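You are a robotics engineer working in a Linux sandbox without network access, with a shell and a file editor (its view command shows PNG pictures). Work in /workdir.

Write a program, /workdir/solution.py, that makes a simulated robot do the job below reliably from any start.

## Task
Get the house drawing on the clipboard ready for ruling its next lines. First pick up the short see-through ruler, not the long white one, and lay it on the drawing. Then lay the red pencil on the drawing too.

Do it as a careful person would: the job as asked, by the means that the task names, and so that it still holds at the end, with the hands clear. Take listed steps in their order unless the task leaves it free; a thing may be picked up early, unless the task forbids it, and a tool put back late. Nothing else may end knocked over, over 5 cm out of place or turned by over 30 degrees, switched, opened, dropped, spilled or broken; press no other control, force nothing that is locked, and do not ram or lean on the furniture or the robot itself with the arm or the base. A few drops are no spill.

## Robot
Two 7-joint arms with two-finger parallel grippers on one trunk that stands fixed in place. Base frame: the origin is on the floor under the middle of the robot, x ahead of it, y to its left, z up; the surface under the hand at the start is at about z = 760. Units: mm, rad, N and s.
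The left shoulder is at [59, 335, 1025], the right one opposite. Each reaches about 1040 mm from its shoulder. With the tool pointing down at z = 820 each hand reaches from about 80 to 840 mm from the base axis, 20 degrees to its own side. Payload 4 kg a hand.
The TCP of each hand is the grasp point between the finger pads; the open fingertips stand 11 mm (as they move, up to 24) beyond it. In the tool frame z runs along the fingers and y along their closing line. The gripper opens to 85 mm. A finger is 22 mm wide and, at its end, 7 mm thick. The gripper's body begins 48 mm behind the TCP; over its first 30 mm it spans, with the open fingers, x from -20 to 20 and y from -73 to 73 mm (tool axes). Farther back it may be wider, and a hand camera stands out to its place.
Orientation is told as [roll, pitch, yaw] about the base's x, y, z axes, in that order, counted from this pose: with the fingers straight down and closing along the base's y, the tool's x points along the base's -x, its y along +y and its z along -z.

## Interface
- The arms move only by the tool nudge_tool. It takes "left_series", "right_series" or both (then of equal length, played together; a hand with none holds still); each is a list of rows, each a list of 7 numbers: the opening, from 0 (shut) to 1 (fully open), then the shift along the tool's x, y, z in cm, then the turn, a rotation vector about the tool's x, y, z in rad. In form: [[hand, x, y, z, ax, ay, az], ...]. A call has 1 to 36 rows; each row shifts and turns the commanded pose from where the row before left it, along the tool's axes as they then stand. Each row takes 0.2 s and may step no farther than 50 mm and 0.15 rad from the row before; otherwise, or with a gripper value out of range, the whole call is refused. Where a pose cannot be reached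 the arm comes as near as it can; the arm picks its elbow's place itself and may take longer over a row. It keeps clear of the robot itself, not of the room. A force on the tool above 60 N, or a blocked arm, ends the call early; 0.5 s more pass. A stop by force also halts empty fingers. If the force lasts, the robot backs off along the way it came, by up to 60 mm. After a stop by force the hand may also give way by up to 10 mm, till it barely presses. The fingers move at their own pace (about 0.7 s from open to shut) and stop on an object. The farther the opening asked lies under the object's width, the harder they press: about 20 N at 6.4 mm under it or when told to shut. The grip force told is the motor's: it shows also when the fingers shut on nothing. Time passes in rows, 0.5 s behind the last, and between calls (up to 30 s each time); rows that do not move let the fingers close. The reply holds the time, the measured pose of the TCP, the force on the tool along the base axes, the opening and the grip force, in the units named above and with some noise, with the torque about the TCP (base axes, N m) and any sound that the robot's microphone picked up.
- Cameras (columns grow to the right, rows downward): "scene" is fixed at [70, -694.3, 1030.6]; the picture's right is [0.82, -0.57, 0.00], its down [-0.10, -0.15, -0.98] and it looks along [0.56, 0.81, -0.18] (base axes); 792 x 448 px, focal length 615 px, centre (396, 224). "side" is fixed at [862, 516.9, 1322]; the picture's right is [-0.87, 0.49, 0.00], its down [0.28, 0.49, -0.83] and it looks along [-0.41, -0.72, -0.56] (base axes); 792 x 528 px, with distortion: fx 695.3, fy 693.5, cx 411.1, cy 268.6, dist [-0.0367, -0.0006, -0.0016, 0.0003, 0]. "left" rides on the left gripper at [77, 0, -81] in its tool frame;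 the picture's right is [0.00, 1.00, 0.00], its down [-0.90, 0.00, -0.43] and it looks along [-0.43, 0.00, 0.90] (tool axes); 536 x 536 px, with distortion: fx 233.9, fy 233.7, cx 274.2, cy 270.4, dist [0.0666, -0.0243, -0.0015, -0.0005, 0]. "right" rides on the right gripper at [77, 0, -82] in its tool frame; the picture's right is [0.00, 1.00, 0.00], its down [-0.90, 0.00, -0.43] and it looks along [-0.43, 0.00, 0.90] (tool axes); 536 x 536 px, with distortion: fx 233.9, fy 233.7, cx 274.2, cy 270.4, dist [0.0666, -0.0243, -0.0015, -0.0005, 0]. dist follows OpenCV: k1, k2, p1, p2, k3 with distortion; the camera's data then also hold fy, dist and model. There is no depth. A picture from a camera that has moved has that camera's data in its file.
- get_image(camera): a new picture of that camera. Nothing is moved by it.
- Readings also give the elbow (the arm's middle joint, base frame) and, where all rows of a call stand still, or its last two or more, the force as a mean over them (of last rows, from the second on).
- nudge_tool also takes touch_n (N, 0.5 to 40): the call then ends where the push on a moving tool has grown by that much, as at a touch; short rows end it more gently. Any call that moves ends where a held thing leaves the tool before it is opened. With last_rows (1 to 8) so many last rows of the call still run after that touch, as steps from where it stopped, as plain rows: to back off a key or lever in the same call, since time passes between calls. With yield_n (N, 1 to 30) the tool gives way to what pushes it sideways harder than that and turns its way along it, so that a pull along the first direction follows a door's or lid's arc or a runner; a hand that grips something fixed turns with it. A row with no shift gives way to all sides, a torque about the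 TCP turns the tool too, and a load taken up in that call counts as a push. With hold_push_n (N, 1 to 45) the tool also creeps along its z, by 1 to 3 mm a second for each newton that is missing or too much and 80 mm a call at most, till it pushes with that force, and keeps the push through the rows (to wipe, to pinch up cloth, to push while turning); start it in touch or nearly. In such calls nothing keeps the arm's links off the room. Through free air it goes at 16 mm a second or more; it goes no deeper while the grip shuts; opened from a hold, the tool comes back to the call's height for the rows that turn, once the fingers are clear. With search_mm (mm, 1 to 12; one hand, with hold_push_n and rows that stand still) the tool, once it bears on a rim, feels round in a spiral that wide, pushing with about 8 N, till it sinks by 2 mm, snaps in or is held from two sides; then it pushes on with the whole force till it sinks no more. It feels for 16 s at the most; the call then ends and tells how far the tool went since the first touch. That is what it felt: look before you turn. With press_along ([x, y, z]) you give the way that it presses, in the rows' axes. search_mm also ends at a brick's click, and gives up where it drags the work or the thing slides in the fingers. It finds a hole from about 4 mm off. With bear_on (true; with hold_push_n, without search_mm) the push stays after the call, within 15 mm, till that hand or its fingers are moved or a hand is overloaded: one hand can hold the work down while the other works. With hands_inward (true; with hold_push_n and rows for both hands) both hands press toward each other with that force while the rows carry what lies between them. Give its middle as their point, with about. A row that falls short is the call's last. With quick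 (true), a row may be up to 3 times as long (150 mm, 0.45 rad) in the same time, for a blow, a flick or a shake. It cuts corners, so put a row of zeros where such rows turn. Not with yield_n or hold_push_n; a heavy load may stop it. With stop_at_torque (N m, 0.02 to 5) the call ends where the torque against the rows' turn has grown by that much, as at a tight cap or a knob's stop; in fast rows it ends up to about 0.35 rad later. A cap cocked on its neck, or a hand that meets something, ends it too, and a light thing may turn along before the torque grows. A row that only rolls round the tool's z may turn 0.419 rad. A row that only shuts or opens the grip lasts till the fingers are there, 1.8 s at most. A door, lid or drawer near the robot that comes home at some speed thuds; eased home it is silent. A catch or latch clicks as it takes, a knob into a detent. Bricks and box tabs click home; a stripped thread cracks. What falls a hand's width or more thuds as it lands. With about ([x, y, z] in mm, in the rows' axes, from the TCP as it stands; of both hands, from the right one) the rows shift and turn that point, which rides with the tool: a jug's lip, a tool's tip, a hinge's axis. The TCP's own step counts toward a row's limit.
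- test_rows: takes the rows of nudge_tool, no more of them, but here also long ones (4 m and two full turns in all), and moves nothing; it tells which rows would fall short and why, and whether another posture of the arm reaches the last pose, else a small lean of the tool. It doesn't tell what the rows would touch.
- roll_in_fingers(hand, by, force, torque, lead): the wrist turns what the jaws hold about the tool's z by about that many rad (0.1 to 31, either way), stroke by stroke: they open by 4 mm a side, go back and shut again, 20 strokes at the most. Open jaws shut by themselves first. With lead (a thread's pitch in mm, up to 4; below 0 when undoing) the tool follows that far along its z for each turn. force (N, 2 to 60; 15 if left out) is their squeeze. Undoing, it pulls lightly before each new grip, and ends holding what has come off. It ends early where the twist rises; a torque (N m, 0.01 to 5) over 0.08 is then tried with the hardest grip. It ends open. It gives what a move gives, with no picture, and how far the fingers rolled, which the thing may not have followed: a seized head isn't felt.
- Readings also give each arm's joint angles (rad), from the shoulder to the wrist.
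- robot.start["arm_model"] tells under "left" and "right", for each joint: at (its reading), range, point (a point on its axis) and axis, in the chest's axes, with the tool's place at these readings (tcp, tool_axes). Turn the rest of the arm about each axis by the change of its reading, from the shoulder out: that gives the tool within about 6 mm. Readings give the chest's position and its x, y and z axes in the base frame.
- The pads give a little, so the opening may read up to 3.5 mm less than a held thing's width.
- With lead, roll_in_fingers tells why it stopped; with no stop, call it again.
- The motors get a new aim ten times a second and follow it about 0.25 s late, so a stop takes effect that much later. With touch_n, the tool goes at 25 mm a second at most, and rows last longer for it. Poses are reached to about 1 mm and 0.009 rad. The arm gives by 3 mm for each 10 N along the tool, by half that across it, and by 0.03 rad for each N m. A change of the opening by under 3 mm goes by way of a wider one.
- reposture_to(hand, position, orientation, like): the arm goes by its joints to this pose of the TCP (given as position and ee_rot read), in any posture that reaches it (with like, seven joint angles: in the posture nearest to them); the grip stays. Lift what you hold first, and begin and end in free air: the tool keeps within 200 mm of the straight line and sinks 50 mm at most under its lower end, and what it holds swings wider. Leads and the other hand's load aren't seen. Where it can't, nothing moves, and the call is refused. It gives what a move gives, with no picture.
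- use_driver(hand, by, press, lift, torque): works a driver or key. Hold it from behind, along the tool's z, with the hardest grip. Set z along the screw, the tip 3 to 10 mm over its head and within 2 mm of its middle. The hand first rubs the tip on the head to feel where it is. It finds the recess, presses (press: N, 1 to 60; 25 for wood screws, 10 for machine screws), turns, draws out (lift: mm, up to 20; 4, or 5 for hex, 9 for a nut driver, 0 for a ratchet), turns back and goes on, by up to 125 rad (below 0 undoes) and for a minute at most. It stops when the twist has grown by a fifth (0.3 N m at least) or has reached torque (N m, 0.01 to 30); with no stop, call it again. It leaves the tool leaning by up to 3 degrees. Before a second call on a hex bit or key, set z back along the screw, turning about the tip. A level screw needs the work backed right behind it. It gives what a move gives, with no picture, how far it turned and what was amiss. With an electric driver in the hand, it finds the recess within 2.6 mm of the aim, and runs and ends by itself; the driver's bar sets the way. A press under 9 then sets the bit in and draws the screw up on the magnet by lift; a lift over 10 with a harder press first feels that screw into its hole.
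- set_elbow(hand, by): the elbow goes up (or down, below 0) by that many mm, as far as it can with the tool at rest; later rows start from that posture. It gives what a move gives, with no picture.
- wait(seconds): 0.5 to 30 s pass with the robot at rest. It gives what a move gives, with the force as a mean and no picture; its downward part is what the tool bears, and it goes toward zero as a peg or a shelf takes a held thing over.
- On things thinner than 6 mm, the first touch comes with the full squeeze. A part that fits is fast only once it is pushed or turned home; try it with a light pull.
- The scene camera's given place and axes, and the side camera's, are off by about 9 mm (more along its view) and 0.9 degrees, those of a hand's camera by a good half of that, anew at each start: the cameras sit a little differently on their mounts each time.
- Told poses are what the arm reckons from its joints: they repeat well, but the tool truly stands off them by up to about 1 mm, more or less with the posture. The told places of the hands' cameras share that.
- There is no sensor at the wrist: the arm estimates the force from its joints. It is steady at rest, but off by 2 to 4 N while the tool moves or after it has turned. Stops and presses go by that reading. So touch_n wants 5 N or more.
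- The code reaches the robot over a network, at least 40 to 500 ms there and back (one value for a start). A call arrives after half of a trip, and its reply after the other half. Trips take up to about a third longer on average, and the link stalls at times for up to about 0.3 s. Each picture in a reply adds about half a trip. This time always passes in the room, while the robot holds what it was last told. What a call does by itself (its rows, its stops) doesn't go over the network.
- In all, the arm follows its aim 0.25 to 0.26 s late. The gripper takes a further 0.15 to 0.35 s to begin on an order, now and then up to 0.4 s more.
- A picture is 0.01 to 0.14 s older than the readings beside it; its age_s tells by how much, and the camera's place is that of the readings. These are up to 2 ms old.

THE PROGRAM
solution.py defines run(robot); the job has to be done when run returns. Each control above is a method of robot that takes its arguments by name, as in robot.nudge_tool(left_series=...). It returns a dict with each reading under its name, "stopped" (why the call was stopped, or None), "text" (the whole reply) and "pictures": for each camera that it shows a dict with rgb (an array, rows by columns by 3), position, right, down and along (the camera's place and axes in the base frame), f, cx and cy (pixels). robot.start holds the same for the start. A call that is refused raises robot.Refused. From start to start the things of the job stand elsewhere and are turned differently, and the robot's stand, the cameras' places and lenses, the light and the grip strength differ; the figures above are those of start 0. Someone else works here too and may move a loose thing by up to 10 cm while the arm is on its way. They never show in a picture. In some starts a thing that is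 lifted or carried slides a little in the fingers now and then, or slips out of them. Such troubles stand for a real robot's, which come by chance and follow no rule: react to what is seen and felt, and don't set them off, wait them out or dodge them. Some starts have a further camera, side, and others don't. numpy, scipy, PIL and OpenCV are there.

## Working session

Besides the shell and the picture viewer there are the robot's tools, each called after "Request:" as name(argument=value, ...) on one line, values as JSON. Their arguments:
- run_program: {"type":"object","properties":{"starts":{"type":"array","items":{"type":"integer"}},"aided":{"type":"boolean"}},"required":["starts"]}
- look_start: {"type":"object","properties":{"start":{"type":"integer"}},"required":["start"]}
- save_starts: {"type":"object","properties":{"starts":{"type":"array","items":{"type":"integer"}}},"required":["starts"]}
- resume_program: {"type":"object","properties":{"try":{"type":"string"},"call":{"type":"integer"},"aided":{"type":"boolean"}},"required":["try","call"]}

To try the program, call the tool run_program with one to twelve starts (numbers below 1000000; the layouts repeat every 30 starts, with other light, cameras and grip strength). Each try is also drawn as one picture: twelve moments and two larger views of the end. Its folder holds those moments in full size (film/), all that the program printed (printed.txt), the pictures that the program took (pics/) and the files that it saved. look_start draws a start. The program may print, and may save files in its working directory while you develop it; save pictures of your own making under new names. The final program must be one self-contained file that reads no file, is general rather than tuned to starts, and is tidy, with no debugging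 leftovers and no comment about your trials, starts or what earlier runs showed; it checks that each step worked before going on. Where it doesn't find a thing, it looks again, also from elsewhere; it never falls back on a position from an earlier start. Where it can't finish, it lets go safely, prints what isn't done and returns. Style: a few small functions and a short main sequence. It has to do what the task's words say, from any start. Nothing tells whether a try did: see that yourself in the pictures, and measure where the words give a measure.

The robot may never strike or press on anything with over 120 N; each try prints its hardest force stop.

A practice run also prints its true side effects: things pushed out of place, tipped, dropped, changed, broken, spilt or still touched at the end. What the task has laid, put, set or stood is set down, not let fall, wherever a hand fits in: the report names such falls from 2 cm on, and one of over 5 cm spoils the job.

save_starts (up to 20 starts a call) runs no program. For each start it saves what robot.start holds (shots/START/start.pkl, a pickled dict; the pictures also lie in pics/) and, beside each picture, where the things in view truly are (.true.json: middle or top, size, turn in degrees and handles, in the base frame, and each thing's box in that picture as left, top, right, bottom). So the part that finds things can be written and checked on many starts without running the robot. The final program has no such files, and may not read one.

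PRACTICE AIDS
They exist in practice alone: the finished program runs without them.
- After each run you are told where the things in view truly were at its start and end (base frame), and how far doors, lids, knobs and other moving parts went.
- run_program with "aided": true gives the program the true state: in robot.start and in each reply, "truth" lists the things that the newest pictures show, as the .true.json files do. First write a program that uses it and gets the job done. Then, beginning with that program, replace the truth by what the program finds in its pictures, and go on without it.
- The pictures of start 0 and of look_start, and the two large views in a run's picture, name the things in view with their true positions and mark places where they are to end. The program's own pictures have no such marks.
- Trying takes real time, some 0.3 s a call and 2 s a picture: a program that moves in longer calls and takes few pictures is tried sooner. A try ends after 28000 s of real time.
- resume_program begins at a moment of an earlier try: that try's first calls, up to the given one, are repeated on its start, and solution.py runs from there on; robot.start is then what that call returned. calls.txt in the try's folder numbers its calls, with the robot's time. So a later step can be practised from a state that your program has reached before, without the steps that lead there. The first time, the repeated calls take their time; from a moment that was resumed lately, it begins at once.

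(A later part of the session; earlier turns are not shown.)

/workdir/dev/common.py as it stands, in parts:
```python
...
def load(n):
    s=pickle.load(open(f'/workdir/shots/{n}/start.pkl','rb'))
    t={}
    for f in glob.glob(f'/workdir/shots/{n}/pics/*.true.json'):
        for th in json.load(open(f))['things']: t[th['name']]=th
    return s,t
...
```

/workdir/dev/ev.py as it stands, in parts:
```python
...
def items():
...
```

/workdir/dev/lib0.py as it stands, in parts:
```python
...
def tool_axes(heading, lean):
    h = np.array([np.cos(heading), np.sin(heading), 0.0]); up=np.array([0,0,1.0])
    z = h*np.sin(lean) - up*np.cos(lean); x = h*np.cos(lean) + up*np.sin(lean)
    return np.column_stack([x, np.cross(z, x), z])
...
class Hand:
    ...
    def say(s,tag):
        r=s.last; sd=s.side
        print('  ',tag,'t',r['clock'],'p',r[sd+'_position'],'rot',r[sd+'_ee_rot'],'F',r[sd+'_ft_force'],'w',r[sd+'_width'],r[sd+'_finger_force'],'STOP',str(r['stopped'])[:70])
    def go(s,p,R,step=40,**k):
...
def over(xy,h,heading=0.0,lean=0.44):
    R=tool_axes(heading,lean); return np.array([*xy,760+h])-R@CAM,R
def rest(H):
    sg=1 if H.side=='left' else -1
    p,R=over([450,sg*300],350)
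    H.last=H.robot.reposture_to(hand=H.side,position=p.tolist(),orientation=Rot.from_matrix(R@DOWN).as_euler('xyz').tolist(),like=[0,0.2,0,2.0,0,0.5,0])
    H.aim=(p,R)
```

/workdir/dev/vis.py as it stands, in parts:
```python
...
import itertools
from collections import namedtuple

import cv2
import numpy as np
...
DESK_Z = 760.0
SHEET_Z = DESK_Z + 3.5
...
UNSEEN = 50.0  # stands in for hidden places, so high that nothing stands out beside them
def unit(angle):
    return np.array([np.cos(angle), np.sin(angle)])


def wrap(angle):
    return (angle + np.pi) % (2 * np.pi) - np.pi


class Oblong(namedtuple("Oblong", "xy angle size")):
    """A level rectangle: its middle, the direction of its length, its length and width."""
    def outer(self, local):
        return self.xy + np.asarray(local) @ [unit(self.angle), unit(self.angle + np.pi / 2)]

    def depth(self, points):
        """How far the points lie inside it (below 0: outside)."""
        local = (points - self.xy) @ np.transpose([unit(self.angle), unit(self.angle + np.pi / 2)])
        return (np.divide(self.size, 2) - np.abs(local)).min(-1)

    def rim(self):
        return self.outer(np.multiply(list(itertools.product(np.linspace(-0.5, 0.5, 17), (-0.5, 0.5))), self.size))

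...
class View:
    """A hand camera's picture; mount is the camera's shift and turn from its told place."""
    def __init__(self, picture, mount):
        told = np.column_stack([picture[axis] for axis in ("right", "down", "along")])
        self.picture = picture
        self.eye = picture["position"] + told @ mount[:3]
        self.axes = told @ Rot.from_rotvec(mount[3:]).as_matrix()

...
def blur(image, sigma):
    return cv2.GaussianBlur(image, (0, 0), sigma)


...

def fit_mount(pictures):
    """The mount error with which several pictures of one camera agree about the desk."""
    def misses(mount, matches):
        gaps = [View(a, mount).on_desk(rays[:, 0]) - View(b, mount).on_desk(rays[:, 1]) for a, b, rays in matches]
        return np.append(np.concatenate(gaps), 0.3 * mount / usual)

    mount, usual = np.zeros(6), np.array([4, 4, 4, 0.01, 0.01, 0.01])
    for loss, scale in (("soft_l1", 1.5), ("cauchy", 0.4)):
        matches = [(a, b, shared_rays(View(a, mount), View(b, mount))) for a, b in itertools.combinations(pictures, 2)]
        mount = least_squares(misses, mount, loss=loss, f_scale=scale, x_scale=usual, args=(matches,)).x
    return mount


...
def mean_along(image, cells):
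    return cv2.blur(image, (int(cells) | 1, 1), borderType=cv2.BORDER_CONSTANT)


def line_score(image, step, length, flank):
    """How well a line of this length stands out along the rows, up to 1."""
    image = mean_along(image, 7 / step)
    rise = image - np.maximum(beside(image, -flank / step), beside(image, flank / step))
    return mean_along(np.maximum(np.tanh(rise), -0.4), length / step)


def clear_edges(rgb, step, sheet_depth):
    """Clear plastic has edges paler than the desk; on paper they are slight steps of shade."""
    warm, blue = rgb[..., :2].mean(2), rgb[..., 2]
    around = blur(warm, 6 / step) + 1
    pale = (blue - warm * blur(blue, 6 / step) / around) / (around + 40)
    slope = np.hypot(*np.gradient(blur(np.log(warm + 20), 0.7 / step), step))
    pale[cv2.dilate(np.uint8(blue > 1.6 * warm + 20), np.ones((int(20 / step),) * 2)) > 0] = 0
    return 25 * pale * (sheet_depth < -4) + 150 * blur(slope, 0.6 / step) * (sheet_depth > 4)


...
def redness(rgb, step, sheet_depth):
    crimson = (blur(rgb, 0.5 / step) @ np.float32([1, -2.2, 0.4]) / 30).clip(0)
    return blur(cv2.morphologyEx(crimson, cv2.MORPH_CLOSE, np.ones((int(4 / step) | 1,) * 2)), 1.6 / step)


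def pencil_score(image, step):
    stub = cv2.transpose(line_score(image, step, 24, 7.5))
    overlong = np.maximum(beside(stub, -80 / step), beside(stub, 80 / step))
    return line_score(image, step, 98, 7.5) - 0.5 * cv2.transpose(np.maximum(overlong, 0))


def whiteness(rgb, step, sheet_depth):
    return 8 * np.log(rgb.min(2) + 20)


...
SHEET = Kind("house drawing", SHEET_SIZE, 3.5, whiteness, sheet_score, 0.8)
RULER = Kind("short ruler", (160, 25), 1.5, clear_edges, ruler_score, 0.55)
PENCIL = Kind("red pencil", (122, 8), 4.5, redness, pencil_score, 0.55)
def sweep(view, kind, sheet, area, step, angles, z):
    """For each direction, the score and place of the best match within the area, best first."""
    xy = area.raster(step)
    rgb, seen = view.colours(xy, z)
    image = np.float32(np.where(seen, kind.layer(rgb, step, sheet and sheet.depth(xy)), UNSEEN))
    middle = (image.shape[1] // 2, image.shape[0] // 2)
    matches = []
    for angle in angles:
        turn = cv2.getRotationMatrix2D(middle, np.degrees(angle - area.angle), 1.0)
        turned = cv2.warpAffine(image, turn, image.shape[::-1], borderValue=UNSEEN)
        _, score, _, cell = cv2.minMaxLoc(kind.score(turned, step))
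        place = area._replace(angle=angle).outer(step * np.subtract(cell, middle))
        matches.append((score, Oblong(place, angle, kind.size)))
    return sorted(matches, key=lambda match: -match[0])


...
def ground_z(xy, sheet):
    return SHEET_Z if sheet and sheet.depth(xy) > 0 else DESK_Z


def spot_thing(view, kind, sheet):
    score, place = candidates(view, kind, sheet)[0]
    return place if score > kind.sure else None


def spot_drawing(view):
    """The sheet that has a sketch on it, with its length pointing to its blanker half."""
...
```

View /workdir/dev/m0.png

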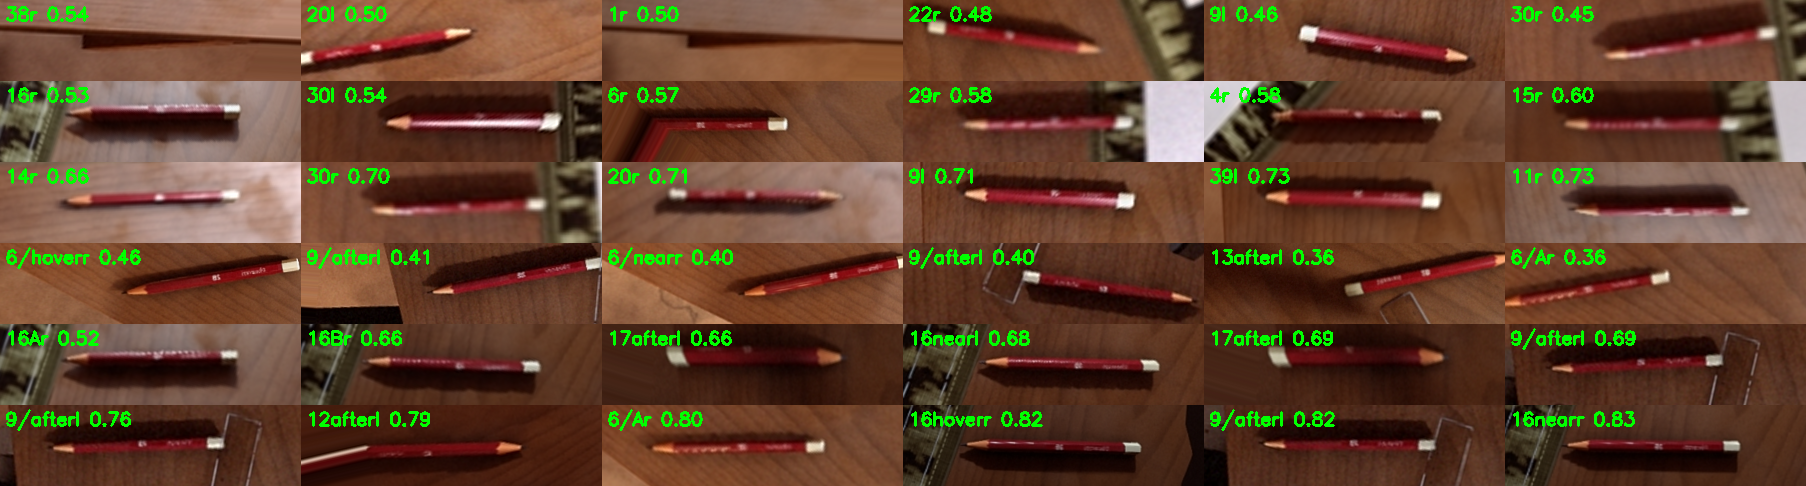

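```bash
cd /workdir/dev; python - <<'E'
s=open('vis.py').read()
i=s.index("    crimson = (blur(rgb, 0.5"); j=s.index("    return blur(cv2.morphologyEx(crimson")
s=s[:i]+"    red, green, blue = cv2.split(blur(rgb, 0.6 / step))\n    crimson = (red - 2.1 * green + np.minimum(blue, 0.7 * red) - 18).clip(0) / 30\n"+s[j:]
i=s.index("    stub = cv2"); j=s.index("def whiteness")
s=s[:i]+"    return line_score(image, step, 100, 7.5)\n\n\n"+s[j:]
open('vis.py','w').write(s)
E
python ev.py p;  cp m0.png m1.png; python ev.py p shots;python -c "
import cv2,numpy as np;cv2.imwrite('m0.png',np.vstack([cv2.imread('m0.png'),cv2.imread('m1.png')]))"
```

```text
33 err med [2.1  0.54 0.25] max [16.06  1.39  3.  ]
fp [('6/Ar', 0.45), ('6/nearr', 0.42), ('14Al', 0.42), ('9/afterl', 0.38)] hit [('17afterl', 0.75), ('16Ar', 0.76), ('9/afterl', 0.77), ('17afterl', 0.77), ('9/afterl', 0.82)]
52 err med [3.93 2.22 0.75] max [27.26 12.89  3.  ]
fp [('39l', 0.45), ('11l', 0.43), ('25r', 0.43), ('16l', 0.42)] hit [('30l', 0.57), ('6r', 0.58), ('16r', 0.68), ('4r', 0.74), ('20r', 0.83)]
```

View /workdir/dev/m0.png

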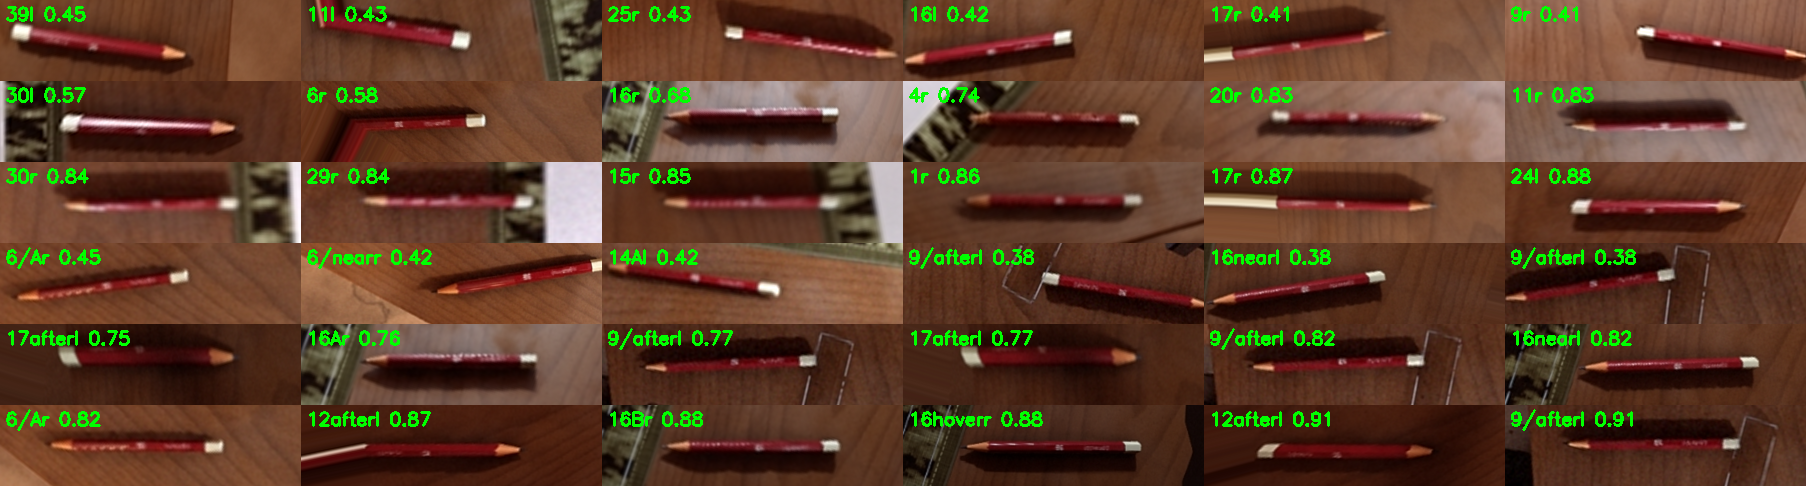

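```bash
cd /workdir/dev; python - <<'E'
s=open('vis.py').read()
s=s.replace("    return mean_along(np.maximum(np.tanh(rise), -0.4), length / step)","    return mean_along(np.maximum(np.tanh(rise), -0.4) * (image < UNSEEN / 3), length / step)")
s=s.replace("    return 25 * pale * (sheet_depth < -4) + 150 * blur(slope, 0.6 / step) * (sheet_depth > 4)","    return np.minimum(25 * pale * (sheet_depth < -4) + 150 * blur(slope, 0.6 / step) * (sheet_depth > 4), 15)")
open('vis.py','w').write(s)
E
cat > act.py <<'E'


# ---------------------------------------------------------------- the hands

TOOL_DOWN = np.diag([-1.0, 1.0, -1.0])
FINGERTIP = np.array([-11.0, 0.0, 23.0])  # in tool axes: the edge that is lowest when the tool leans
CAMERA = np.array([77.0, 0.0, -81.0])
WRIST = np.array([0.0, 0.0, -310.0])
FULLY_OPEN = 85.0
TRAVEL_Z = DESK_Z + 140  # an empty hand passes over everything on the desk
CARRY_Z = DESK_Z + 28  # a thing is carried low, so that it cannot fall far


class Pose(namedtuple("Pose", "x y z heading lean")):
    """The fingertips' place; the fingers lean toward the heading, with the camera on that side."""

    def axes(self):
        return Rot.from_euler("xyz", [np.pi, -self.lean, self.heading]).as_matrix()

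    def point(self, in_tool=0):
        return self[:3] + self.axes() @ (in_tool - FINGERTIP)

    def at(self, z):
        return self._replace(z=z)

    def hover(self):
        """A little above and behind, where a thing lying here shows whole between the fingers."""
        return Pose(*(self[:2] - 20 * unit(self.heading)), self.z + 45, self.heading, self.lean)


def lookout(x, y, height, heading):
    """The pose in which the camera looks straight down from this height over the desk."""
    pose = Pose(0, 0, 0, heading, 0.44)
    return Pose(*((x, y, DESK_Z + height) - pose.point(CAMERA)), *pose[3:])


class Hand:
    def __init__(self, robot, name):
        self.robot, self.name, self.reply = robot, name, robot.start
        self.side = 1 if name == "left" else -1
        self.shoulder = np.array([59, 335 * self.side, 1025])
        self.rest = lookout(450, 320 * self.side, 350, 0)
        self.opening, self.mount, self.resting = FULLY_OPEN, np.zeros(6), False

    def read(self, what):
        return np.array(self.reply[f"{self.name}_{what}"])

    def axes(self):
        return Rot.from_euler("xyz", self.read("ee_rot")).as_matrix() @ TOOL_DOWN

    def pose(self):
        axes = self.axes()
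        return Pose(*(self.read("position") + axes @ FINGERTIP), np.arctan2(axes[1, 0], axes[0, 0]),
                    np.arcsin(axes[2, 0]))

    def bearing(self, pose):
        """The heading at which the last joint would stand in the middle of its range."""
        return np.arctan2(pose.y - self.shoulder[1], pose.x - self.shoulder[0])

    def strain(self, pose):
        """How awkward a pose is: about 1 near a limit of the reach, of the last joint or of the free room."""
        wrist = pose.point(WRIST)
        stretch = (np.linalg.norm(wrist - self.shoulder) - 490) / 210
        twist = wrap(pose.heading - self.bearing(pose)) / 2.1
        outward = (self.side * wrist[1] - 160) / 290
        return stretch ** 8 + twist ** 6 + outward ** 6

    def rows(self, route, step, turn):
        """Rows from the measured pose through those of a route, turning the way the last joint can."""
        stops = [pose._replace(heading=self.bearing(pose) + wrap(pose.heading - self.bearing(pose)))
                 for pose in (self.pose(), *route)]
        position, axes, rows = self.read("position"), self.axes(), []
        for start, end in zip(stops, stops[1:]):
            change = np.subtract(end, start)
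            count = int(max(np.linalg.norm(change[:3]) / step, np.linalg.norm(change[3:]) / turn)) + 1
            for pose in map(Pose._make, np.linspace(start, end, count + 1)[1:]):
                rows.append([self.opening / FULLY_OPEN, *(axes.T @ (pose.point() - position) / 10),
                             *Rot.from_matrix(axes.T @ pose.axes()).as_rotvec()])
                position, axes = pose.point(), pose.axes()
        return np.array(rows).tolist()

    def send(self, rows, **options):
        self.resting = False
        self.reply = self.robot.nudge_tool(**{f"{self.name}_series": rows}, **options)
        return not self.reply["stopped"]

    def move(self, *route, step=35, turn=0.12):
        """Follow a route; tells whether its end was reached."""
        for goal in route:
            for _ in range(4):
                rows = self.rows([goal], step, turn)
                if not self.send(rows[:36]):
                    return False
                if len(rows) <= 36:
                    break
            if np.linalg.norm(self.read("position") - goal.point()) > 8 or np.abs(self.axes() - goal.axes()).max() > 0.05:
                return False
        return True

    def way_to(self, goal):
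        """A route for the empty hand: straight if the goal is close, else over the things on the desk."""
        here = self.pose()
        if np.hypot(goal.x - here.x, goal.y - here.y) < 40 and abs(wrap(goal.heading - here.heading)) < 0.4:
            return [goal]
        return [pose.at(TRAVEL_Z) for pose in (here, goal) if pose.z < TRAVEL_Z - 5] + [goal]

    def can_follow(self, route):
        return "every row is in reach" in self.robot.test_rows(**{f"{self.name}_series": self.rows(route, 150, 0.6)})["text"]

    def rise(self, height, count=1, **options):
        row = [self.opening / FULLY_OPEN, *(self.axes()[2] * height / count / 10).tolist(), 0, 0, 0]
        return self.send([row] * count, **options)

    def feel_down(self, z):
        """Sink slowly to this height or to a touch."""
        drop = max(self.pose().z - z, 0)
        self.rise(-drop, min(36, int(drop / 0.7) + 1), touch_n=5)

    def grip(self, opening):
        self.opening = opening
        self.rise(0)

    def holds(self, kind):
        return self.read("finger_force") > 0.35 and abs(self.read("width") - kind.size[1]) < 4

    def unwind(self):
        """Go to rest by the joints, into a posture that leaves the last joint free to turn both ways."""
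        angles = Rot.from_matrix(self.rest.axes() @ TOOL_DOWN).as_euler("xyz")
        self.reply = self.robot.reposture_to(hand=self.name, position=self.rest.point().tolist(),
                                             orientation=angles.tolist(), like=[0, 0.2, 0, 2.0, 0, 0.5, 0])
        self.resting = True

    def park(self):
        if not self.resting and not self.move(*self.way_to(self.rest)):
            self.unwind()
        self.resting = True

    def look(self):
        return View(self.robot.get_image(camera=self.name)["pictures"][self.name], self.mount)


# ---------------------------------------------------------------- picking up and laying down

# The opening on the way down, and those to try for a hold. The thin, bevelled ruler takes only
# a light pinch: under a hard one the fingers ride up over its edges.
GAPE = {RULER: 33, PENCIL: 26}
PINCHES = {RULER: (23.2, 22.0), PENCIL: (0,)}


def pick_up(hand, kind, grasp, on_paper):
    """Set the fingertips down on both sides of the thing, pinch and lift it; tells whether it came along."""
    hand.opening = GAPE[kind]
    if not hand.move(grasp.at(grasp.z + 20), grasp.at(grasp.z + 9), step=10):
        return False
    hand.feel_down(grasp.z - 6)
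    if hand.pose().z > grasp.z + 1.7:  # a finger stands on something beside it
        hand.rise(3)
        hand.grip(kind.size[1] + 3)
        hand.feel_down(grasp.z - 6)
    hand.rise(0.5 if on_paper else -1)  # fingers that press on paper would crease it as they shut
    for opening in PINCHES[kind]:
        hand.grip(opening)
        if hand.holds(kind):
            hand.move(grasp.at(CARRY_Z), step=3)
            break
    return hand.holds(kind)


def carry(hand, kind, goal):
    for _ in range(3):
        if hand.move(goal.at(CARRY_Z), step=15, turn=0.1) or not hand.holds(kind):
            break


def let_go(hand, kind, sheet):
    """Set down what is held; a hand that feels nothing also opens only just above the desk."""
    ground = ground_z(hand.pose()[:2], sheet)
    if hand.holds(kind):
        for _ in range(2):
            if hand.pose().z > ground + 2:
                hand.feel_down(ground - 6)
    elif hand.pose().z > ground + 12:
        hand.feel_down(ground + 9)
    hand.rise(1)
    hand.grip(GAPE[kind])
    hand.rise(50, 6)
    hand.grip(FULLY_OPEN)


def lies_well(place, sheet, laid, room=0):
    """Wholly on the sheet, off its clipped and its loose end, and clear of what was laid before."""
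    usable = sheet._replace(size=np.subtract(sheet.size, (60, 4)))
    apart = all(other.depth(place.rim()).max() < -room and place.depth(other.rim()).max() < -room for other in laid)
    return apart and usable.depth(place.rim()).min() > room / 2


def free_spots(kind, sheet, laid):
    """Places across the sheet for a thing, each with a cost that grows away from the sheet's middle."""
    best = -25 if laid else 25
    for along, quarter, skew in itertools.product(range(-85, 86, 10), (-1, 1), np.linspace(-0.6, 0.6, 5)):
        spot = Oblong(sheet.outer((along, 0)), sheet.angle + quarter * np.pi / 2 + skew, kind.size)
        if lies_well(spot, sheet, laid, room=22):
            yield abs(along - best) / 40 + 0.3 * abs(skew), spot


class Job:
    """The two hands, the drawing and the things already laid on it."""

    # x, y toward the hand's own side, height, heading toward that side
    LOOKOUTS = [(450, 320, 350, 0), (470, 330, 330, -1.5), (620, 70, 340, 0), (470, 80, 330, -1.5),
                (430, 230, 330, 1.2), (520, 220, 260, -0.3), (520, 0, 260, -0.3), (660, 0, 280, -0.4)]

    def __init__(self, robot):
        self.hands = [Hand(robot, "left"), Hand(robot, "right")]
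        self.sheet, self.laid = None, {}

    def make_room_for(self, hand):
        for other in self.hands:
            if other is not hand:
                other.park()

    def look_from(self, hand, pose):
        self.make_room_for(hand)
        hand.move(*hand.way_to(pose))
        return hand.look()

    def calibrate(self):
        """Fit both cameras' mounts; gives the views that served for it."""
        views = []
        for hand in self.hands:
            hand.unwind()
        for hand in reversed(self.hands):
            pictures = [hand.robot.start["pictures"][hand.name]]
            for pose in (hand.rest, lookout(620, 70 * hand.side, 340, 0)):
                pictures.append(self.look_from(hand, pose).picture)
            hand.mount = fit_mount(pictures)
            views += [View(picture, hand.mount) for picture in pictures]
        return views[::-1]

    def look_around(self):
        for (x, y, height, heading), hand in itertools.product(self.LOOKOUTS, self.hands):
            yield self.look_from(hand, lookout(x, y * hand.side, height, heading * hand.side))

    def look_at(self, hand, pose):
        for height, back, turn in ((260, 90, 0), (330, 110, -0.5 * hand.side)):
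            heading = 0.6 * hand.bearing(pose) + turn
            yield self.look_from(hand, lookout(*(pose[:2] - back * unit(heading)), height, heading))

    def find(self, kind, views):
        """Where a thing is: sought in these views first, then from all round the desk."""
        for view in itertools.chain(views, self.look_around()):
            place = spot_drawing(view) if kind is SHEET else spot_thing(view, kind, self.sheet)
            if place:
                return place
        return None

    def others(self, kind):
        return [place for other, place in self.laid.items() if other is not kind]

    def plan(self, kind, place, failed):
        """The hand, grasp and goal that strain the arm least and differ from grasps that failed here."""
        spots, options = list(free_spots(kind, self.sheet, self.others(kind))), []
        for hand, flip, lean in itertools.product(self.hands, (0, np.pi), (0.28, 0.38, 0.48, 0.6)):
            grasp = Pose(*place.xy, ground_z(place.xy, self.sheet), place.angle + flip, lean)
            cost = hand.strain(grasp) + 8 * (lean - 0.48) ** 2
            cost += sum(0.3 + 0.3 * (lean == old.lean) for old in failed if np.cos(old.heading - grasp.heading) > 0)
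            goals = [(extra, Pose(*spot.xy, SHEET_Z, spot.angle, lean)) for extra, spot in spots]
            rated = [(cost + extra + hand.strain(goal) + 0.1 * abs(wrap(goal.heading - grasp.heading)), hand, grasp, goal)
                     for extra, goal in goals]
            options += sorted(rated, key=lambda option: option[0])[:2]
        for _, hand, grasp, goal in sorted(options, key=lambda option: option[0]):
            self.make_room_for(hand)
            if hand.can_follow([*hand.way_to(grasp.hover()), grasp, grasp.at(CARRY_Z), goal.at(CARRY_Z), goal]):
                return hand, grasp, goal
        raise Unfinished(f"no hand can bring the {kind.name} to the drawing")

    def lay(self, kind, views):
        """Bring a thing onto the drawing, again after each miss or slip, till it is seen to lie there."""
        failed = []
        for _ in range(25):
            place = self.find(kind, views)
            if not place:
                raise Unfinished(f"the {kind.name} is nowhere to be seen")
            if lies_well(place, self.sheet, self.others(kind)):
                self.laid[kind] = place
                return
            hand, grasp, goal = self.plan(kind, place, failed)
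            close_up = self.look_from(hand, grasp.hover())
            place = confirm(close_up, kind, self.sheet, place._replace(angle=grasp.heading))
            if not place:  # it has been moved, or does not show from here
                failed.append(grasp)
                views = itertools.chain([close_up], self.look_at(hand, grasp))
                continue
            grasp = Pose(*place.xy, grasp.z, place.angle, grasp.lean)
            try:
                if pick_up(hand, kind, grasp, on_paper=self.sheet.depth(place.xy) > -15):
                    failed = []
                    carry(hand, kind, goal)
                else:
                    failed.append(grasp)
            finally:
                let_go(hand, kind, self.sheet)
            views = self.look_at(hand, hand.pose())
        raise Unfinished(f"the {kind.name} could not be held all the way")


class Unfinished(Exception):
    """The job cannot go on."""


def confirm(view, kind, sheet, guess):
    """The exact place of a thing if it still lies about where it was seen, else None."""
    score, place = sweep(view, kind, sheet, guess._replace(size=np.add(kind.size, (90, 50))), 0.5,
                         guess.angle + np.radians(np.linspace(-5, 5, 41)), ground_z(guess.xy, sheet) + kind.height)[0]
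    return place if score > 0.8 * kind.sure and np.linalg.norm(place.xy - guess.xy) < 15 else None


def run(robot):
    job = Job(robot)
    try:
        views = job.calibrate()
        job.sheet = job.find(SHEET, views)
        if not job.sheet:
            raise Unfinished("the drawing is nowhere to be seen")
        job.lay(RULER, views)
        job.lay(PENCIL, views)
    except (Unfinished, robot.Refused) as trouble:
        missing = " and the ".join(kind.name for kind in (RULER, PENCIL) if kind not in job.laid)
        print(f"Not done: laying the {missing} on the drawing ({trouble}).")
    for hand in job.hands:
        hand.park()
E
cat > wrap.py <<'E'


# ---- development logging
_out = open('res.txt', 'w')
def _log(*a): print(*a, file=_out, flush=True)
_T = {}
_NAME = {RULER: 'short ruler', PENCIL: 'two B pencil', SHEET: 'house drawing'}
def _err(kind, o):
    t = _T.get(_NAME[kind])
    s = '(%.0f,%.0f) %.0f' % (*o.xy, np.degrees(o.angle))
    if not t: return s
    a = np.radians(t.get('yaw', 90)); d = o.xy - t['centre'][:2]
    return s + ' err %.1f %.1f %.1f' % (d @ unit(a), d @ unit(a + np.pi / 2), np.degrees(np.arctan(np.tan(o.angle - a))))
_cand = candidates
def candidates(view, kind, sheet=None):
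    F = _cand(view, kind, sheet); _log('  cand', kind.name, view.eye.round(), [round(f[0], 2) for f in F[:2]], F and _err(kind, F[0][1])); return F
_conf = confirm
def confirm(view, kind, sheet, guess):
    o = _conf(view, kind, sheet, guess); _log('  confirm', kind.name, round(_last[0],2), o and _err(kind, o)); return o
_sweep = sweep; _last=[0]
def sweep(*a):
    r=_sweep(*a); _last[0]=r[0][0]; return r
_plan = Job.plan
def _p(self, kind, *a):
    r = _plan(self, kind, *a); _log('PLAN', kind.name, r[0].name, np.round(r[1], 2).tolist(), np.round(r[2], 2).tolist()); return r
Job.plan = _p
_pick = pick_up
def pick_up(hand, kind, *a, **k):
    r = _pick(hand, kind, *a, **k); _log('PICK', kind.name, bool(r), k, hand.read('width'), hand.read('finger_force')); return r
_carry = carry
def carry(hand, kind, goal):
    p=hand.pose(); _carry(hand, kind, goal); q=hand.pose()
    _log('CARRY', kind.name, bool(hand.holds(kind)), 'went %.0f of %.0f' % (np.hypot(q.x-p.x,q.y-p.y), np.hypot(goal.x-p.x,goal.y-p.y)), hand.read('width'), hand.read('finger_force'))
class _Robot:
    def __init__(s, r): s.r, s.start, s.Refused, s.n = r, r.start, r.Refused, 0
    def __getattr__(s, name):
        def call(**k):
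            s.n += 1
            try: r = getattr(s.r, name)(**k)
            except s.Refused as e:
                _log('REFUSED', name, e); raise
            _T.update({t['name']: t for t in r.get('truth') or []})
            if name in ('nudge_tool', 'reposture_to'):
                sd = k.get('hand') or ('left' if 'left_series' in k else 'right')
                R = Rot.from_euler('xyz', r[sd + '_ee_rot']).as_matrix() @ TOOL_DOWN
                _log('    ', s.n, sd[0], len(k.get(sd + '_series', [])), 't', r['clock'], (r[sd + '_position'] + R @ FINGERTIP).round(1).tolist(), 'Fz', r[sd + '_ft_force'][2], 'w', r[sd + '_width'], r[sd + '_finger_force'], 'q7', r[sd+'_joint angles'][6], str(r['stopped'] or '')[:40], 'SHORT' if 'short' in r['text'].replace('short ruler','') else '')
            elif name == 'test_rows':
                if 'every row' not in r['text']: _log('  TEST', list(k), list(r), r['text'][:200])
            elif name == 'get_image':
                _log('    ', s.n, 'pic', *[(t['centre'], t['yaw'], t['tilt']) for n in ('short ruler', 'two B pencil') for t in [_T.get(n)] if t])
            return r
        return call
_run = run
def run(robot):
    _T.update({t['name']: t for t in robot.start.get('truth') or []})
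    _run(_Robot(robot))
    _log('END', _T.get('house drawing'))
E
cat vis.py act.py > main.py; cat main.py wrap.py > ../solution.py
python - <<'E'
import sys; sys.path.insert(0,'/workdir/dev')
from main import *
import lib0
print(np.abs(Pose(0,0,0,0.7,0.4).axes()-lib0.tool_axes(0.7,0.4)).max())
print(lookout(450,300,350,0).point(), lib0.over([450,300],350)[0], lookout(450,300,260,0))
from common import load
D=[]
for n in range(30):
    s,T=load(n)
    if 'short ruler' not in T: continue
    c=np.array(T['house drawing']['centre'][:2]); t=T['short ruler']; o=Oblong(np.array(t['centre'][:2]),np.radians(t['yaw']),(160,25))
    D.append((round(np.linalg.norm(o.xy-c-(47,307))),n))
print(sorted(D)[:6], T.get('pencil pot'))
E
```

```text
1.3877787807814457e-16
[ 414.8352186   300.         1003.91777647] [ 414.8352186   300.         1003.91777647] Pose(x=np.float64(414.67955800350717), y=np.float64(300.0), z=np.float64(888.4231540993159), heading=0, lean=0.44)
[(195, 14), (229, 6), (241, 13), (244, 27), (253, 9), (267, 29)] {'name': 'pencil pot', 'centre': [807.0, 257.0, 810.0], 'size': [82.0, 82.0, 100.0], 'yaw': -90.0, 'tilt': 0, 'foot_top_z': [760.0, 860.0], 'box': [274, 372, 330, 464]}
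```

Request:
run_program(starts=[0], aided=true)

```text
start 0: the program ran to its end; ended at 139 s after 64 calls; force stops 0; side effects: none; picture: runs/012_start0/film.png
truly, at the start (base frame, mm): short ruler middle [400.0, 17.0, 761.0], turned -94.0 degrees; house drawing middle [760.0, 50.0, 764.0], its own corners [[655.0, 198.0, 763.0], [655.0, -97.0, 776.0], [865.0, -99.0, 765.0], [865.0, 198.0, 763.0]], 100% lying open; two B pencil middle [532.0, -217.0, 764.0], turned -178.0 degrees; wire clip middle [765.0, 188.0, 766.0], turned to 0.4 degrees (shut -1.0, open 75.0); instrument drawer middle [547.0, 50.0, 659.0], slid to 0.0 (shut 0.0, open 320.0); clipboard middle [764.0, 73.0, 764.0], turned -90.0 degrees; eraser middle [670.0, -390.0, 766.0], turned -20.0 degrees; pencil pot middle [807.0, 357.0, 810.0], turned -90.0 degrees; hard pencil middle [700.0, -450.0, 764.0], turned -8.0 degrees; scrap paper sheet middle [785.0, -206.0, 760.0], its own corners [[637.0, -99.0, 760.0], [635.0, -309.0, 760.0], [932.0, -312.0, 760.0], [934.0, -102.0, 760.0]], 100% lying open; pencil drawer middle [547.0, 457.0, 659.0], slid to 0.0 (shut 0.0, open 320.0); soft pencil middle [695.0, -485.0, 764.0], turned 3.0 degrees
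truly, at the end (base frame, mm): short ruler middle [761.0, 72.0, 764.0], turned -146.0 degrees; house drawing middle [760.0, 51.0, 764.0], its own corners [[655.0, 199.0, 763.0], [656.0, -96.0, 776.0], [866.0, -98.0, 765.0], [865.0, 199.0, 763.0]], 100% lying open; two B pencil middle [759.0, 21.0, 767.0], turned -146.0 degrees; eraser middle [670.0, -390.0, 766.0], turned -20.0 degrees; hard pencil middle [700.0, -450.0, 764.0], turned -8.0 degrees; pencil drawer middle [547.0, 457.0, 659.0], slid to 0.0 (shut 0.0, open 320.0); soft pencil middle [695.0, -485.0, 764.0], turned 3.0 degrees; wire clip middle [765.0, 188.0, 766.0], turned to 0.4 degrees (shut -1.0, open 75.0); pencil pot middle [807.0, 357.0, 810.0], turned -90.0 degrees
truly, parts that move: wire clip turns from -1 (shut) to 75 (open) degrees: 0.4 at the start, 0.4 to 0.4 on the way, 0.4 at the end; instrument drawer slides from 0 (shut) to 320 (open) mm: 0 at the start, 0 to 0 on the way, 0 at the end; pencil drawer slides from 0 (shut) to 320 (open) mm: 0 at the start, 0 to 0 on the way, 0 at the end; lamp head turns from -25 (shut) to 20 (open) degrees: 0 at the start, 0 to 0 on the way, 0 at the end; ink pad lid turns from 0 (shut) to 172 (open) degrees: 172 at the start, 172 to 172 on the way, 172 at the end
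```

```bash
cd /workdir; cut -c1-130 runs/012_start0/res.txt
```

```text
     1 l 0 t 8.4 [415.2, 320.3, 978.6] Fz -2.1 w 85.3 0.1 q7 -0.014  
     2 r 0 t 16.2 [414.1, -320.2, 978.8] Fz -1.5 w 85.3 0.0 q7 0.019  
     3 r 1 t 17.1 [415.4, -320.0, 977.8] Fz -0.5 w 85.3 0.2 q7 -0.023  
     4 pic ([400.0, 17.0, 761.0], -94.0, 0) ([532.0, -217.0, 764.0], -178.0, 0)
     5 r 9 t 20.7 [583.6, -70.3, 969.9] Fz -1.6 w 85.3 0.0 q7 -0.922  
     6 pic ([400.0, 17.0, 761.0], -94.0, 0) ([532.0, -217.0, 764.0], -178.0, 0)
     7 r 9 t 25.5 [414.4, -319.5, 978.9] Fz -0.3 w 85.3 0.1 q7 -0.024  
     8 l 1 t 26.4 [414.2, 319.6, 978.6] Fz -1.8 w 85.3 0.1 q7 -0.002  
     9 pic ([400.0, 17.0, 761.0], -94.0, 0) ([532.0, -217.0, 764.0], -178.0, 0)
     10 l 9 t 29.2 [585.0, 69.7, 968.4] Fz -1.8 w 85.3 0.1 q7 -0.942  
     11 pic ([400.0, 17.0, 761.0], -94.0, 0) ([532.0, -217.0, 764.0], -178.0, 0)
  cand house drawing [ 620.   68. 1101.] [0.96, 0.71] (760,48) 90 err -1.6 -0.4 0.0
  cand short ruler [ 620.   68. 1101.] [0.26, 0.23] (401,16) 87 err 0.9 1.2 1.3
  cand short ruler [ 449.  318. 1112.] [0.22, 0.22] (715,1) 178 err -6.4 315.2 -88.0
  cand short ruler [ 428.  201. 1070.] [0.99, 0.15] (400,17) 86 err -0.0 0.1 0.3
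PLAN short ruler left [400.14, 17.04, 760.0, 4.65, 0.48] [760.43, 73.4, 763.5, 0.0, 0.48]
     13 l 14 t 38.8 [401.1, 37.4, 899.9] Fz -1.3 w 85.3 0.1 q7 0.675  
     14 l 3 t 40.1 [401.1, 37.8, 804.0] Fz -1.9 w 85.3 0.2 q7 0.621  
     15 pic ([439.0, 60.0, 761.0], -93.0, 0) ([532.0, -217.0, 764.0], -178.0, 0)
  confirm short ruler 0.2 None
  cand short ruler [398.   7. 939.] [0.37, 0.3] (435,57) 87 err 3.2 -3.5 0.3
     16 l 3 t 42.3 [401.1, 38.4, 901.2] Fz -1.9 w 85.3 0.0 q7 0.674  
     17 l 10 t 45.4 [288.0, 71.2, 899.8] Fz -1.3 w 85.3 0.1 q7 -1.236  
     18 l 1 t 46.3 [286.8, 71.4, 888.5] Fz -0.4 w 85.3 0.1 q7 -1.339  
     19 pic ([458.0, 81.0, 761.0], -93.0, 0) ([532.0, -217.0, 764.0], -178.0, 0)
  cand short ruler [ 318.   55. 1022.] [0.91, 0.2] (458,82) 87 err -1.2 0.4 -0.2
     20 l 1 t 48.5 [286.4, 71.4, 900.2] Fz -2.2 w 85.3 0.2 q7 -1.232  
     21 l 9 t 51.1 [415.4, 320.3, 978.6] Fz -2.1 w 85.3 0.0 q7 -0.178  
PLAN short ruler right [458.46, 82.19, 760.0, 1.51, 0.6] [760.43, 73.4, 763.5, 0.6, 0.6]
     23 r 13 t 54.6 [457.2, 63.0, 899.0] Fz -0.9 w 85.3 0.1 q7 1.26  
     24 r 3 t 55.9 [457.5, 62.0, 805.0] Fz 2.0 w 85.3 0.0 q7 1.356  
     25 pic ([458.0, 81.0, 761.0], -93.0, 0) ([532.0, -217.0, 764.0], -178.0, 0)
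  confirm short ruler 0.94 (458,81) 87 err 0.3 0.4 -0.2
     26 r 4 t 57.8 [458.7, 80.9, 779.5] Fz 0.9 w 33.1 0.0 q7 1.358  
     27 r 2 t 59.0 [457.8, 80.6, 769.6] Fz 0.7 w 33.1 0.2 q7 1.36  
     28 r 23 t 63.1 [458.5, 80.4, 760.1] Fz 0.8 w 33.1 0.0 q7 1.365 stopped in row 17 (right hand): the forc 
     29 r 1 t 64.0 [458.6, 80.4, 760.1] Fz 2.2 w 33.1 1.1 q7 1.367  
     30 r 1 t 65.1 [457.0, 80.8, 760.7] Fz 3.7 w 24.5 2.1 q7 1.367  
     31 r 10 t 67.8 [459.2, 80.8, 785.9] Fz -1.3 w 24.5 1.5 q7 1.335  
PICK short ruler True {'on_paper': np.False_} 24.5 1.5
     32 r 21 t 72.7 [760.8, 74.9, 788.9] Fz -0.7 w 24.5 1.7 q7 0.48  
CARRY short ruler True went 302 of 301 24.5 1.7
     33 r 36 t 80.8 [761.0, 74.8, 764.5] Fz 0.6 w 24.5 2.0 q7 0.508 stopped in row 36 (right hand): the forc 
     34 r 1 t 81.7 [760.5, 74.1, 765.1] Fz -1.5 w 24.5 1.8 q7 0.496  
     35 r 1 t 83.0 [760.4, 74.4, 765.1] Fz -1.8 w 32.8 0.0 q7 0.496  
     36 r 6 t 84.9 [760.1, 74.4, 815.1] Fz -2.3 w 33.1 0.1 q7 0.45  
     37 r 1 t 86.4 [760.3, 74.3, 815.6] Fz -2.0 w 85.3 0.1 q7 0.45  
     38 r 3 t 87.7 [759.8, 74.1, 899.7] Fz -1.3 w 85.3 0.1 q7 0.375  
     39 r 4 t 89.4 [641.2, 35.1, 900.1] Fz 0.0 w 85.3 0.1 q7 -0.01  
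     40 r 1 t 90.3 [641.6, 35.2, 887.5] Fz -0.7 w 85.3 0.1 q7 -0.005  
     41 pic ([762.0, 74.0, 764.0], -145.0, 0) ([532.0, -217.0, 764.0], -178.0, 0)
  cand short ruler [ 674.   45. 1015.] [0.88, 0.28] (762,74) 35 err 0.1 -0.6 -0.2
  cand red pencil [ 620.   68. 1101.] [0.03, 0.03] (631,139) 164 err -111.6 -352.0 -18.0
  cand red pencil [ 449.  318. 1112.] [0.05, 0.03] (335,353) 90 err 177.2 -577.0 88.0
  cand red pencil [ 428.  201. 1070.] [0.04, 0.03] (343,-9) 92 err 182.0 -214.2 89.8
  cand red pencil [ 618.  -72. 1097.] [0.07, 0.06] (961,-353) 4 err -424.0 150.9 2.0
  cand red pencil [ 451. -321. 1105.] [0.89, 0.58] (534,-217) 3 err -2.4 -0.2 0.7
PLAN red pencil right [534.4, -216.77, 760.0, 0.05, 0.48] [760.43, 23.4, 763.5, 0.6, 0.48]
     43 r 1 t 95.0 [641.7, 34.4, 900.3] Fz -1.6 w 85.3 0.0 q7 -0.009  
     44 r 9 t 97.6 [515.0, -217.6, 901.0] Fz -1.7 w 85.3 0.0 q7 0.103  
     45 r 3 t 99.1 [515.1, -217.8, 804.5] Fz 0.3 w 85.3 0.0 q7 0.209  
     46 pic ([762.0, 74.0, 764.0], -145.0, 0) ([532.0, -217.0, 764.0], -178.0, 0)
  confirm red pencil 0.95 (534,-216) 3 err -1.9 -0.6 0.7
     47 r 4 t 101.4 [533.4, -216.8, 779.9] Fz 0.6 w 26.3 0.0 q7 0.201  
     48 r 2 t 102.5 [534.0, -216.5, 769.2] Fz -0.9 w 26.3 0.0 q7 0.197  
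     49 r 22 t 106.9 [533.7, -215.7, 760.7] Fz 0.2 w 26.3 0.2 q7 0.188 stopped in row 18 (right hand): the forc 
     50 r 1 t 107.8 [534.2, -215.6, 760.6] Fz 2.1 w 26.3 0.1 q7 0.188  
     51 r 1 t 109.7 [534.1, -216.5, 761.1] Fz 2.7 w 7.9 19.8 q7 0.188  
     52 r 9 t 112.2 [533.8, -216.1, 786.9] Fz -1.0 w 7.9 20.2 q7 0.201  
PICK red pencil True {'on_paper': np.False_} 7.9 20.2
     53 r 22 t 117.3 [761.7, 22.3, 787.2] Fz 0.0 w 7.9 19.9 q7 0.346  
CARRY red pencil True went 330 of 330 7.9 19.9
     54 r 36 t 125.0 [761.0, 22.5, 764.8] Fz 0.7 w 7.9 20.2 q7 0.353 stopped in row 35 (right hand): the forc 
     55 r 1 t 125.9 [760.6, 22.4, 765.6] Fz -0.9 w 7.9 19.9 q7 0.353  
     56 r 1 t 127.2 [760.8, 22.5, 765.9] Fz -0.7 w 25.9 0.1 q7 0.353  
     57 r 6 t 129.1 [760.8, 22.1, 815.7] Fz -1.8 w 25.9 0.0 q7 0.328  
     58 r 1 t 130.6 [760.8, 22.1, 815.7] Fz -1.5 w 85.0 0.0 q7 0.328  
     59 r 3 t 131.9 [760.2, 22.5, 900.0] Fz -1.5 w 85.0 0.1 q7 0.283  
     60 r 4 t 133.6 [640.7, -13.6, 900.2] Fz -0.9 w 85.0 0.0 q7 -0.117  
     61 r 1 t 134.5 [640.2, -11.8, 887.4] Fz -0.3 w 85.0 0.0 q7 -0.117  
     62 pic ([761.0, 72.0, 764.0], -146.0, 0) ([759.0, 21.0, 767.0], -146.0, 0)
  cand red pencil [ 673.   -3. 1015.] [0.93, 0.79] (761,23) 34 err -2.9 0.0 -0.0
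     63 r 1 t 136.2 [640.3, -12.4, 901.2] Fz -2.0 w 85.0 0.1 q7 -0.115  
     64 r 12 t 139.2 [413.6, -320.1, 977.7] Fz 0.0 w 85.0 0.1 q7 -0.297  
END {'name': 'house drawing', 'centre': [760.0, 51.0, 764.0], 'corners': [[866.0, -98.0, 765.0], [865.0, 199.0, 763.0], [655.0, 19
```

View /workdir/runs/012_start0/film.png

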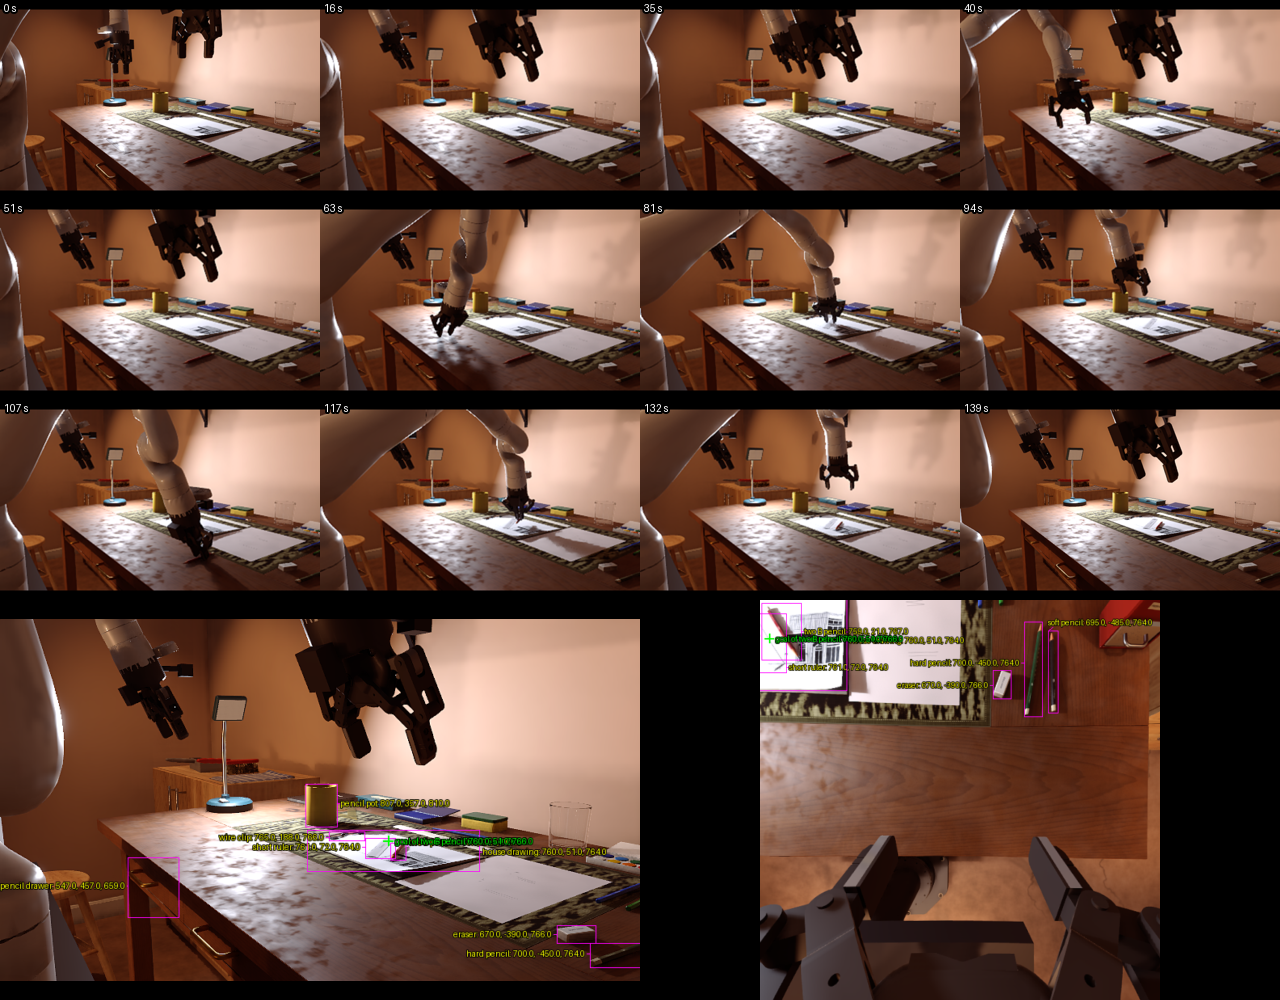

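```bash
cd /workdir/dev; python - <<'E'
s=open('act.py').read()
s=s.replace("CARRY_Z = DESK_Z + 28","CARRY_Z = DESK_Z + 36").replace("TRAVEL_Z = DESK_Z + 140","TRAVEL_Z = DESK_Z + 130")
i=s.index("def free_spots"); j=s.index("class Job")
s=s[:i]+'''def free_spots(kind, sheet, laid):
    """The best free places on the sheet, with their costs: across it and just beside its middle."""
    best, spots = -25 if laid else 25, []
    for along, across, turn in itertools.product(range(-85, 86, 10), range(-50, 51, 25), np.radians(range(0, 360, 15))):
        cost = np.hypot(along - best, across) / 40 + 0.4 * abs(np.cos(turn))
        spots.append((cost, Oblong(sheet.outer((along, across)), sheet.angle + turn, kind.size)))
    free = (spot for spot in sorted(spots, key=itemgetter(0)) if lies_well(spot[1], sheet, laid, room=22))
    return list(itertools.islice(free, 120))


'''+s[j:]
s=s.replace("key=lambda option: option[0]","key=itemgetter(0)")
s=s.replace('''            hand, grasp, goal = self.plan(kind, place, failed)
''','''            failed = [old for old in failed if np.linalg.norm(old[:2] - place.xy) < 15]
            hand, grasp, goal = self.plan(kind, place, failed)
            failed.append(grasp)
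''')
s=s.replace('''                failed.append(grasp)
                views = itertools''','''                views = itertools''')
s=s.replace('''                    failed = []
                    carry(hand, kind, goal)
                else:
                    failed.append(grasp)
''','''                    carry(hand, kind, goal)
''')
s=s.replace('''    def others(self, kind):''','''    def survey(self):
        """Look at the drawing afresh, in case it has shifted; gives views of what lies on it."""
        hand = min(self.hands, key=lambda hand: hand.resting)
        view = self.look_from(hand, lookout(*(self.sheet.xy - (110, 0)), 300, 0))
        self.sheet = self.find(SHEET, [view])
        return itertools.chain([view], self.look_at(hand, Pose(*self.sheet.xy, SHEET_Z, 0, 0)))

    def others(self, kind):''')
s=s.replace('''                return place
        return None

    def survey''','''                return place
        raise Unfinished(f"the {kind.name} is nowhere to be seen")

    def survey''')
s=s.replace('''            if not place:
                raise Unfinished(f"the {kind.name} is nowhere to be seen")
''','')
s=s.replace('''        if not job.sheet:
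            raise Unfinished("the drawing is nowhere to be seen")
        job.lay(RULER, views)
        job.lay(PENCIL, views)
''','''        for kind in (RULER, PENCIL):
            job.lay(kind, views)
            for done in list(job.laid):
                job.lay(done, job.survey())
''')
s=s.replace('''        failed = []
        for _ in range(25):''','''        failed = []
        self.laid.pop(kind, None)
        for _ in range(25):''')
open('act.py','w').write(s)
s=open('vis.py').read()
s=s.replace("from collections import namedtuple\n","from collections import namedtuple\nfrom operator import itemgetter\n").replace("key=lambda match: -match[0]","key=itemgetter(0), reverse=True")
open('vis.py','w').write(s)
E
cat > mk.sh <<'E'
cd /workdir/dev; cat vis.py act.py > main.py; cat main.py wrap.py > ../solution.py; python -m pyflakes main.py 2>/dev/null; python -c "import main"
E
sh mk.sh
cat > summ.py <<'E'
import sys,glob,re
for d in sorted(glob.glob(f'/workdir/runs/{sys.argv[1]}_*'),key=lambda d:int(d.split('start')[1])):
    out=[]
    for l in open(d+'/res.txt'):
        w=l.split()
        if w[0]=='PLAN': out.append('|'+w[2][0].upper()+':'+w[3][0]+w[8][:-1])
        elif w[0]=='confirm': out.append('c'+w[3]+('(None)' if w[4]=='None' else '(%s,%s,%s)'%tuple(w[-3:])))
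        elif w[0]=='PICK': out.append(('+' if w[3]=='True' else 'MISS')+w[-2]+'/'+w[-1]+('P' if 'True_' in l else ''))
        elif w[0]=='CARRY': out.append('ok' if w[3]=='True' else 'SLIP%s/%s'%(w[5],w[7]))
        elif w[0] in('TEST','REFUSED') : out.append(w[0])
        elif 'SHORT' in l: out.append('SHORT')
        elif w[0]=='cand':
            sc=float(re.search(r'\] \[(-?[\d.]+)',l).group(1))
            out.append(w[2][0]+'%d'%round(sc*100) if sc>0.4 else '.')
    print(d.split('start')[1],' '.join(out))
E
```

```text
(no output)
```

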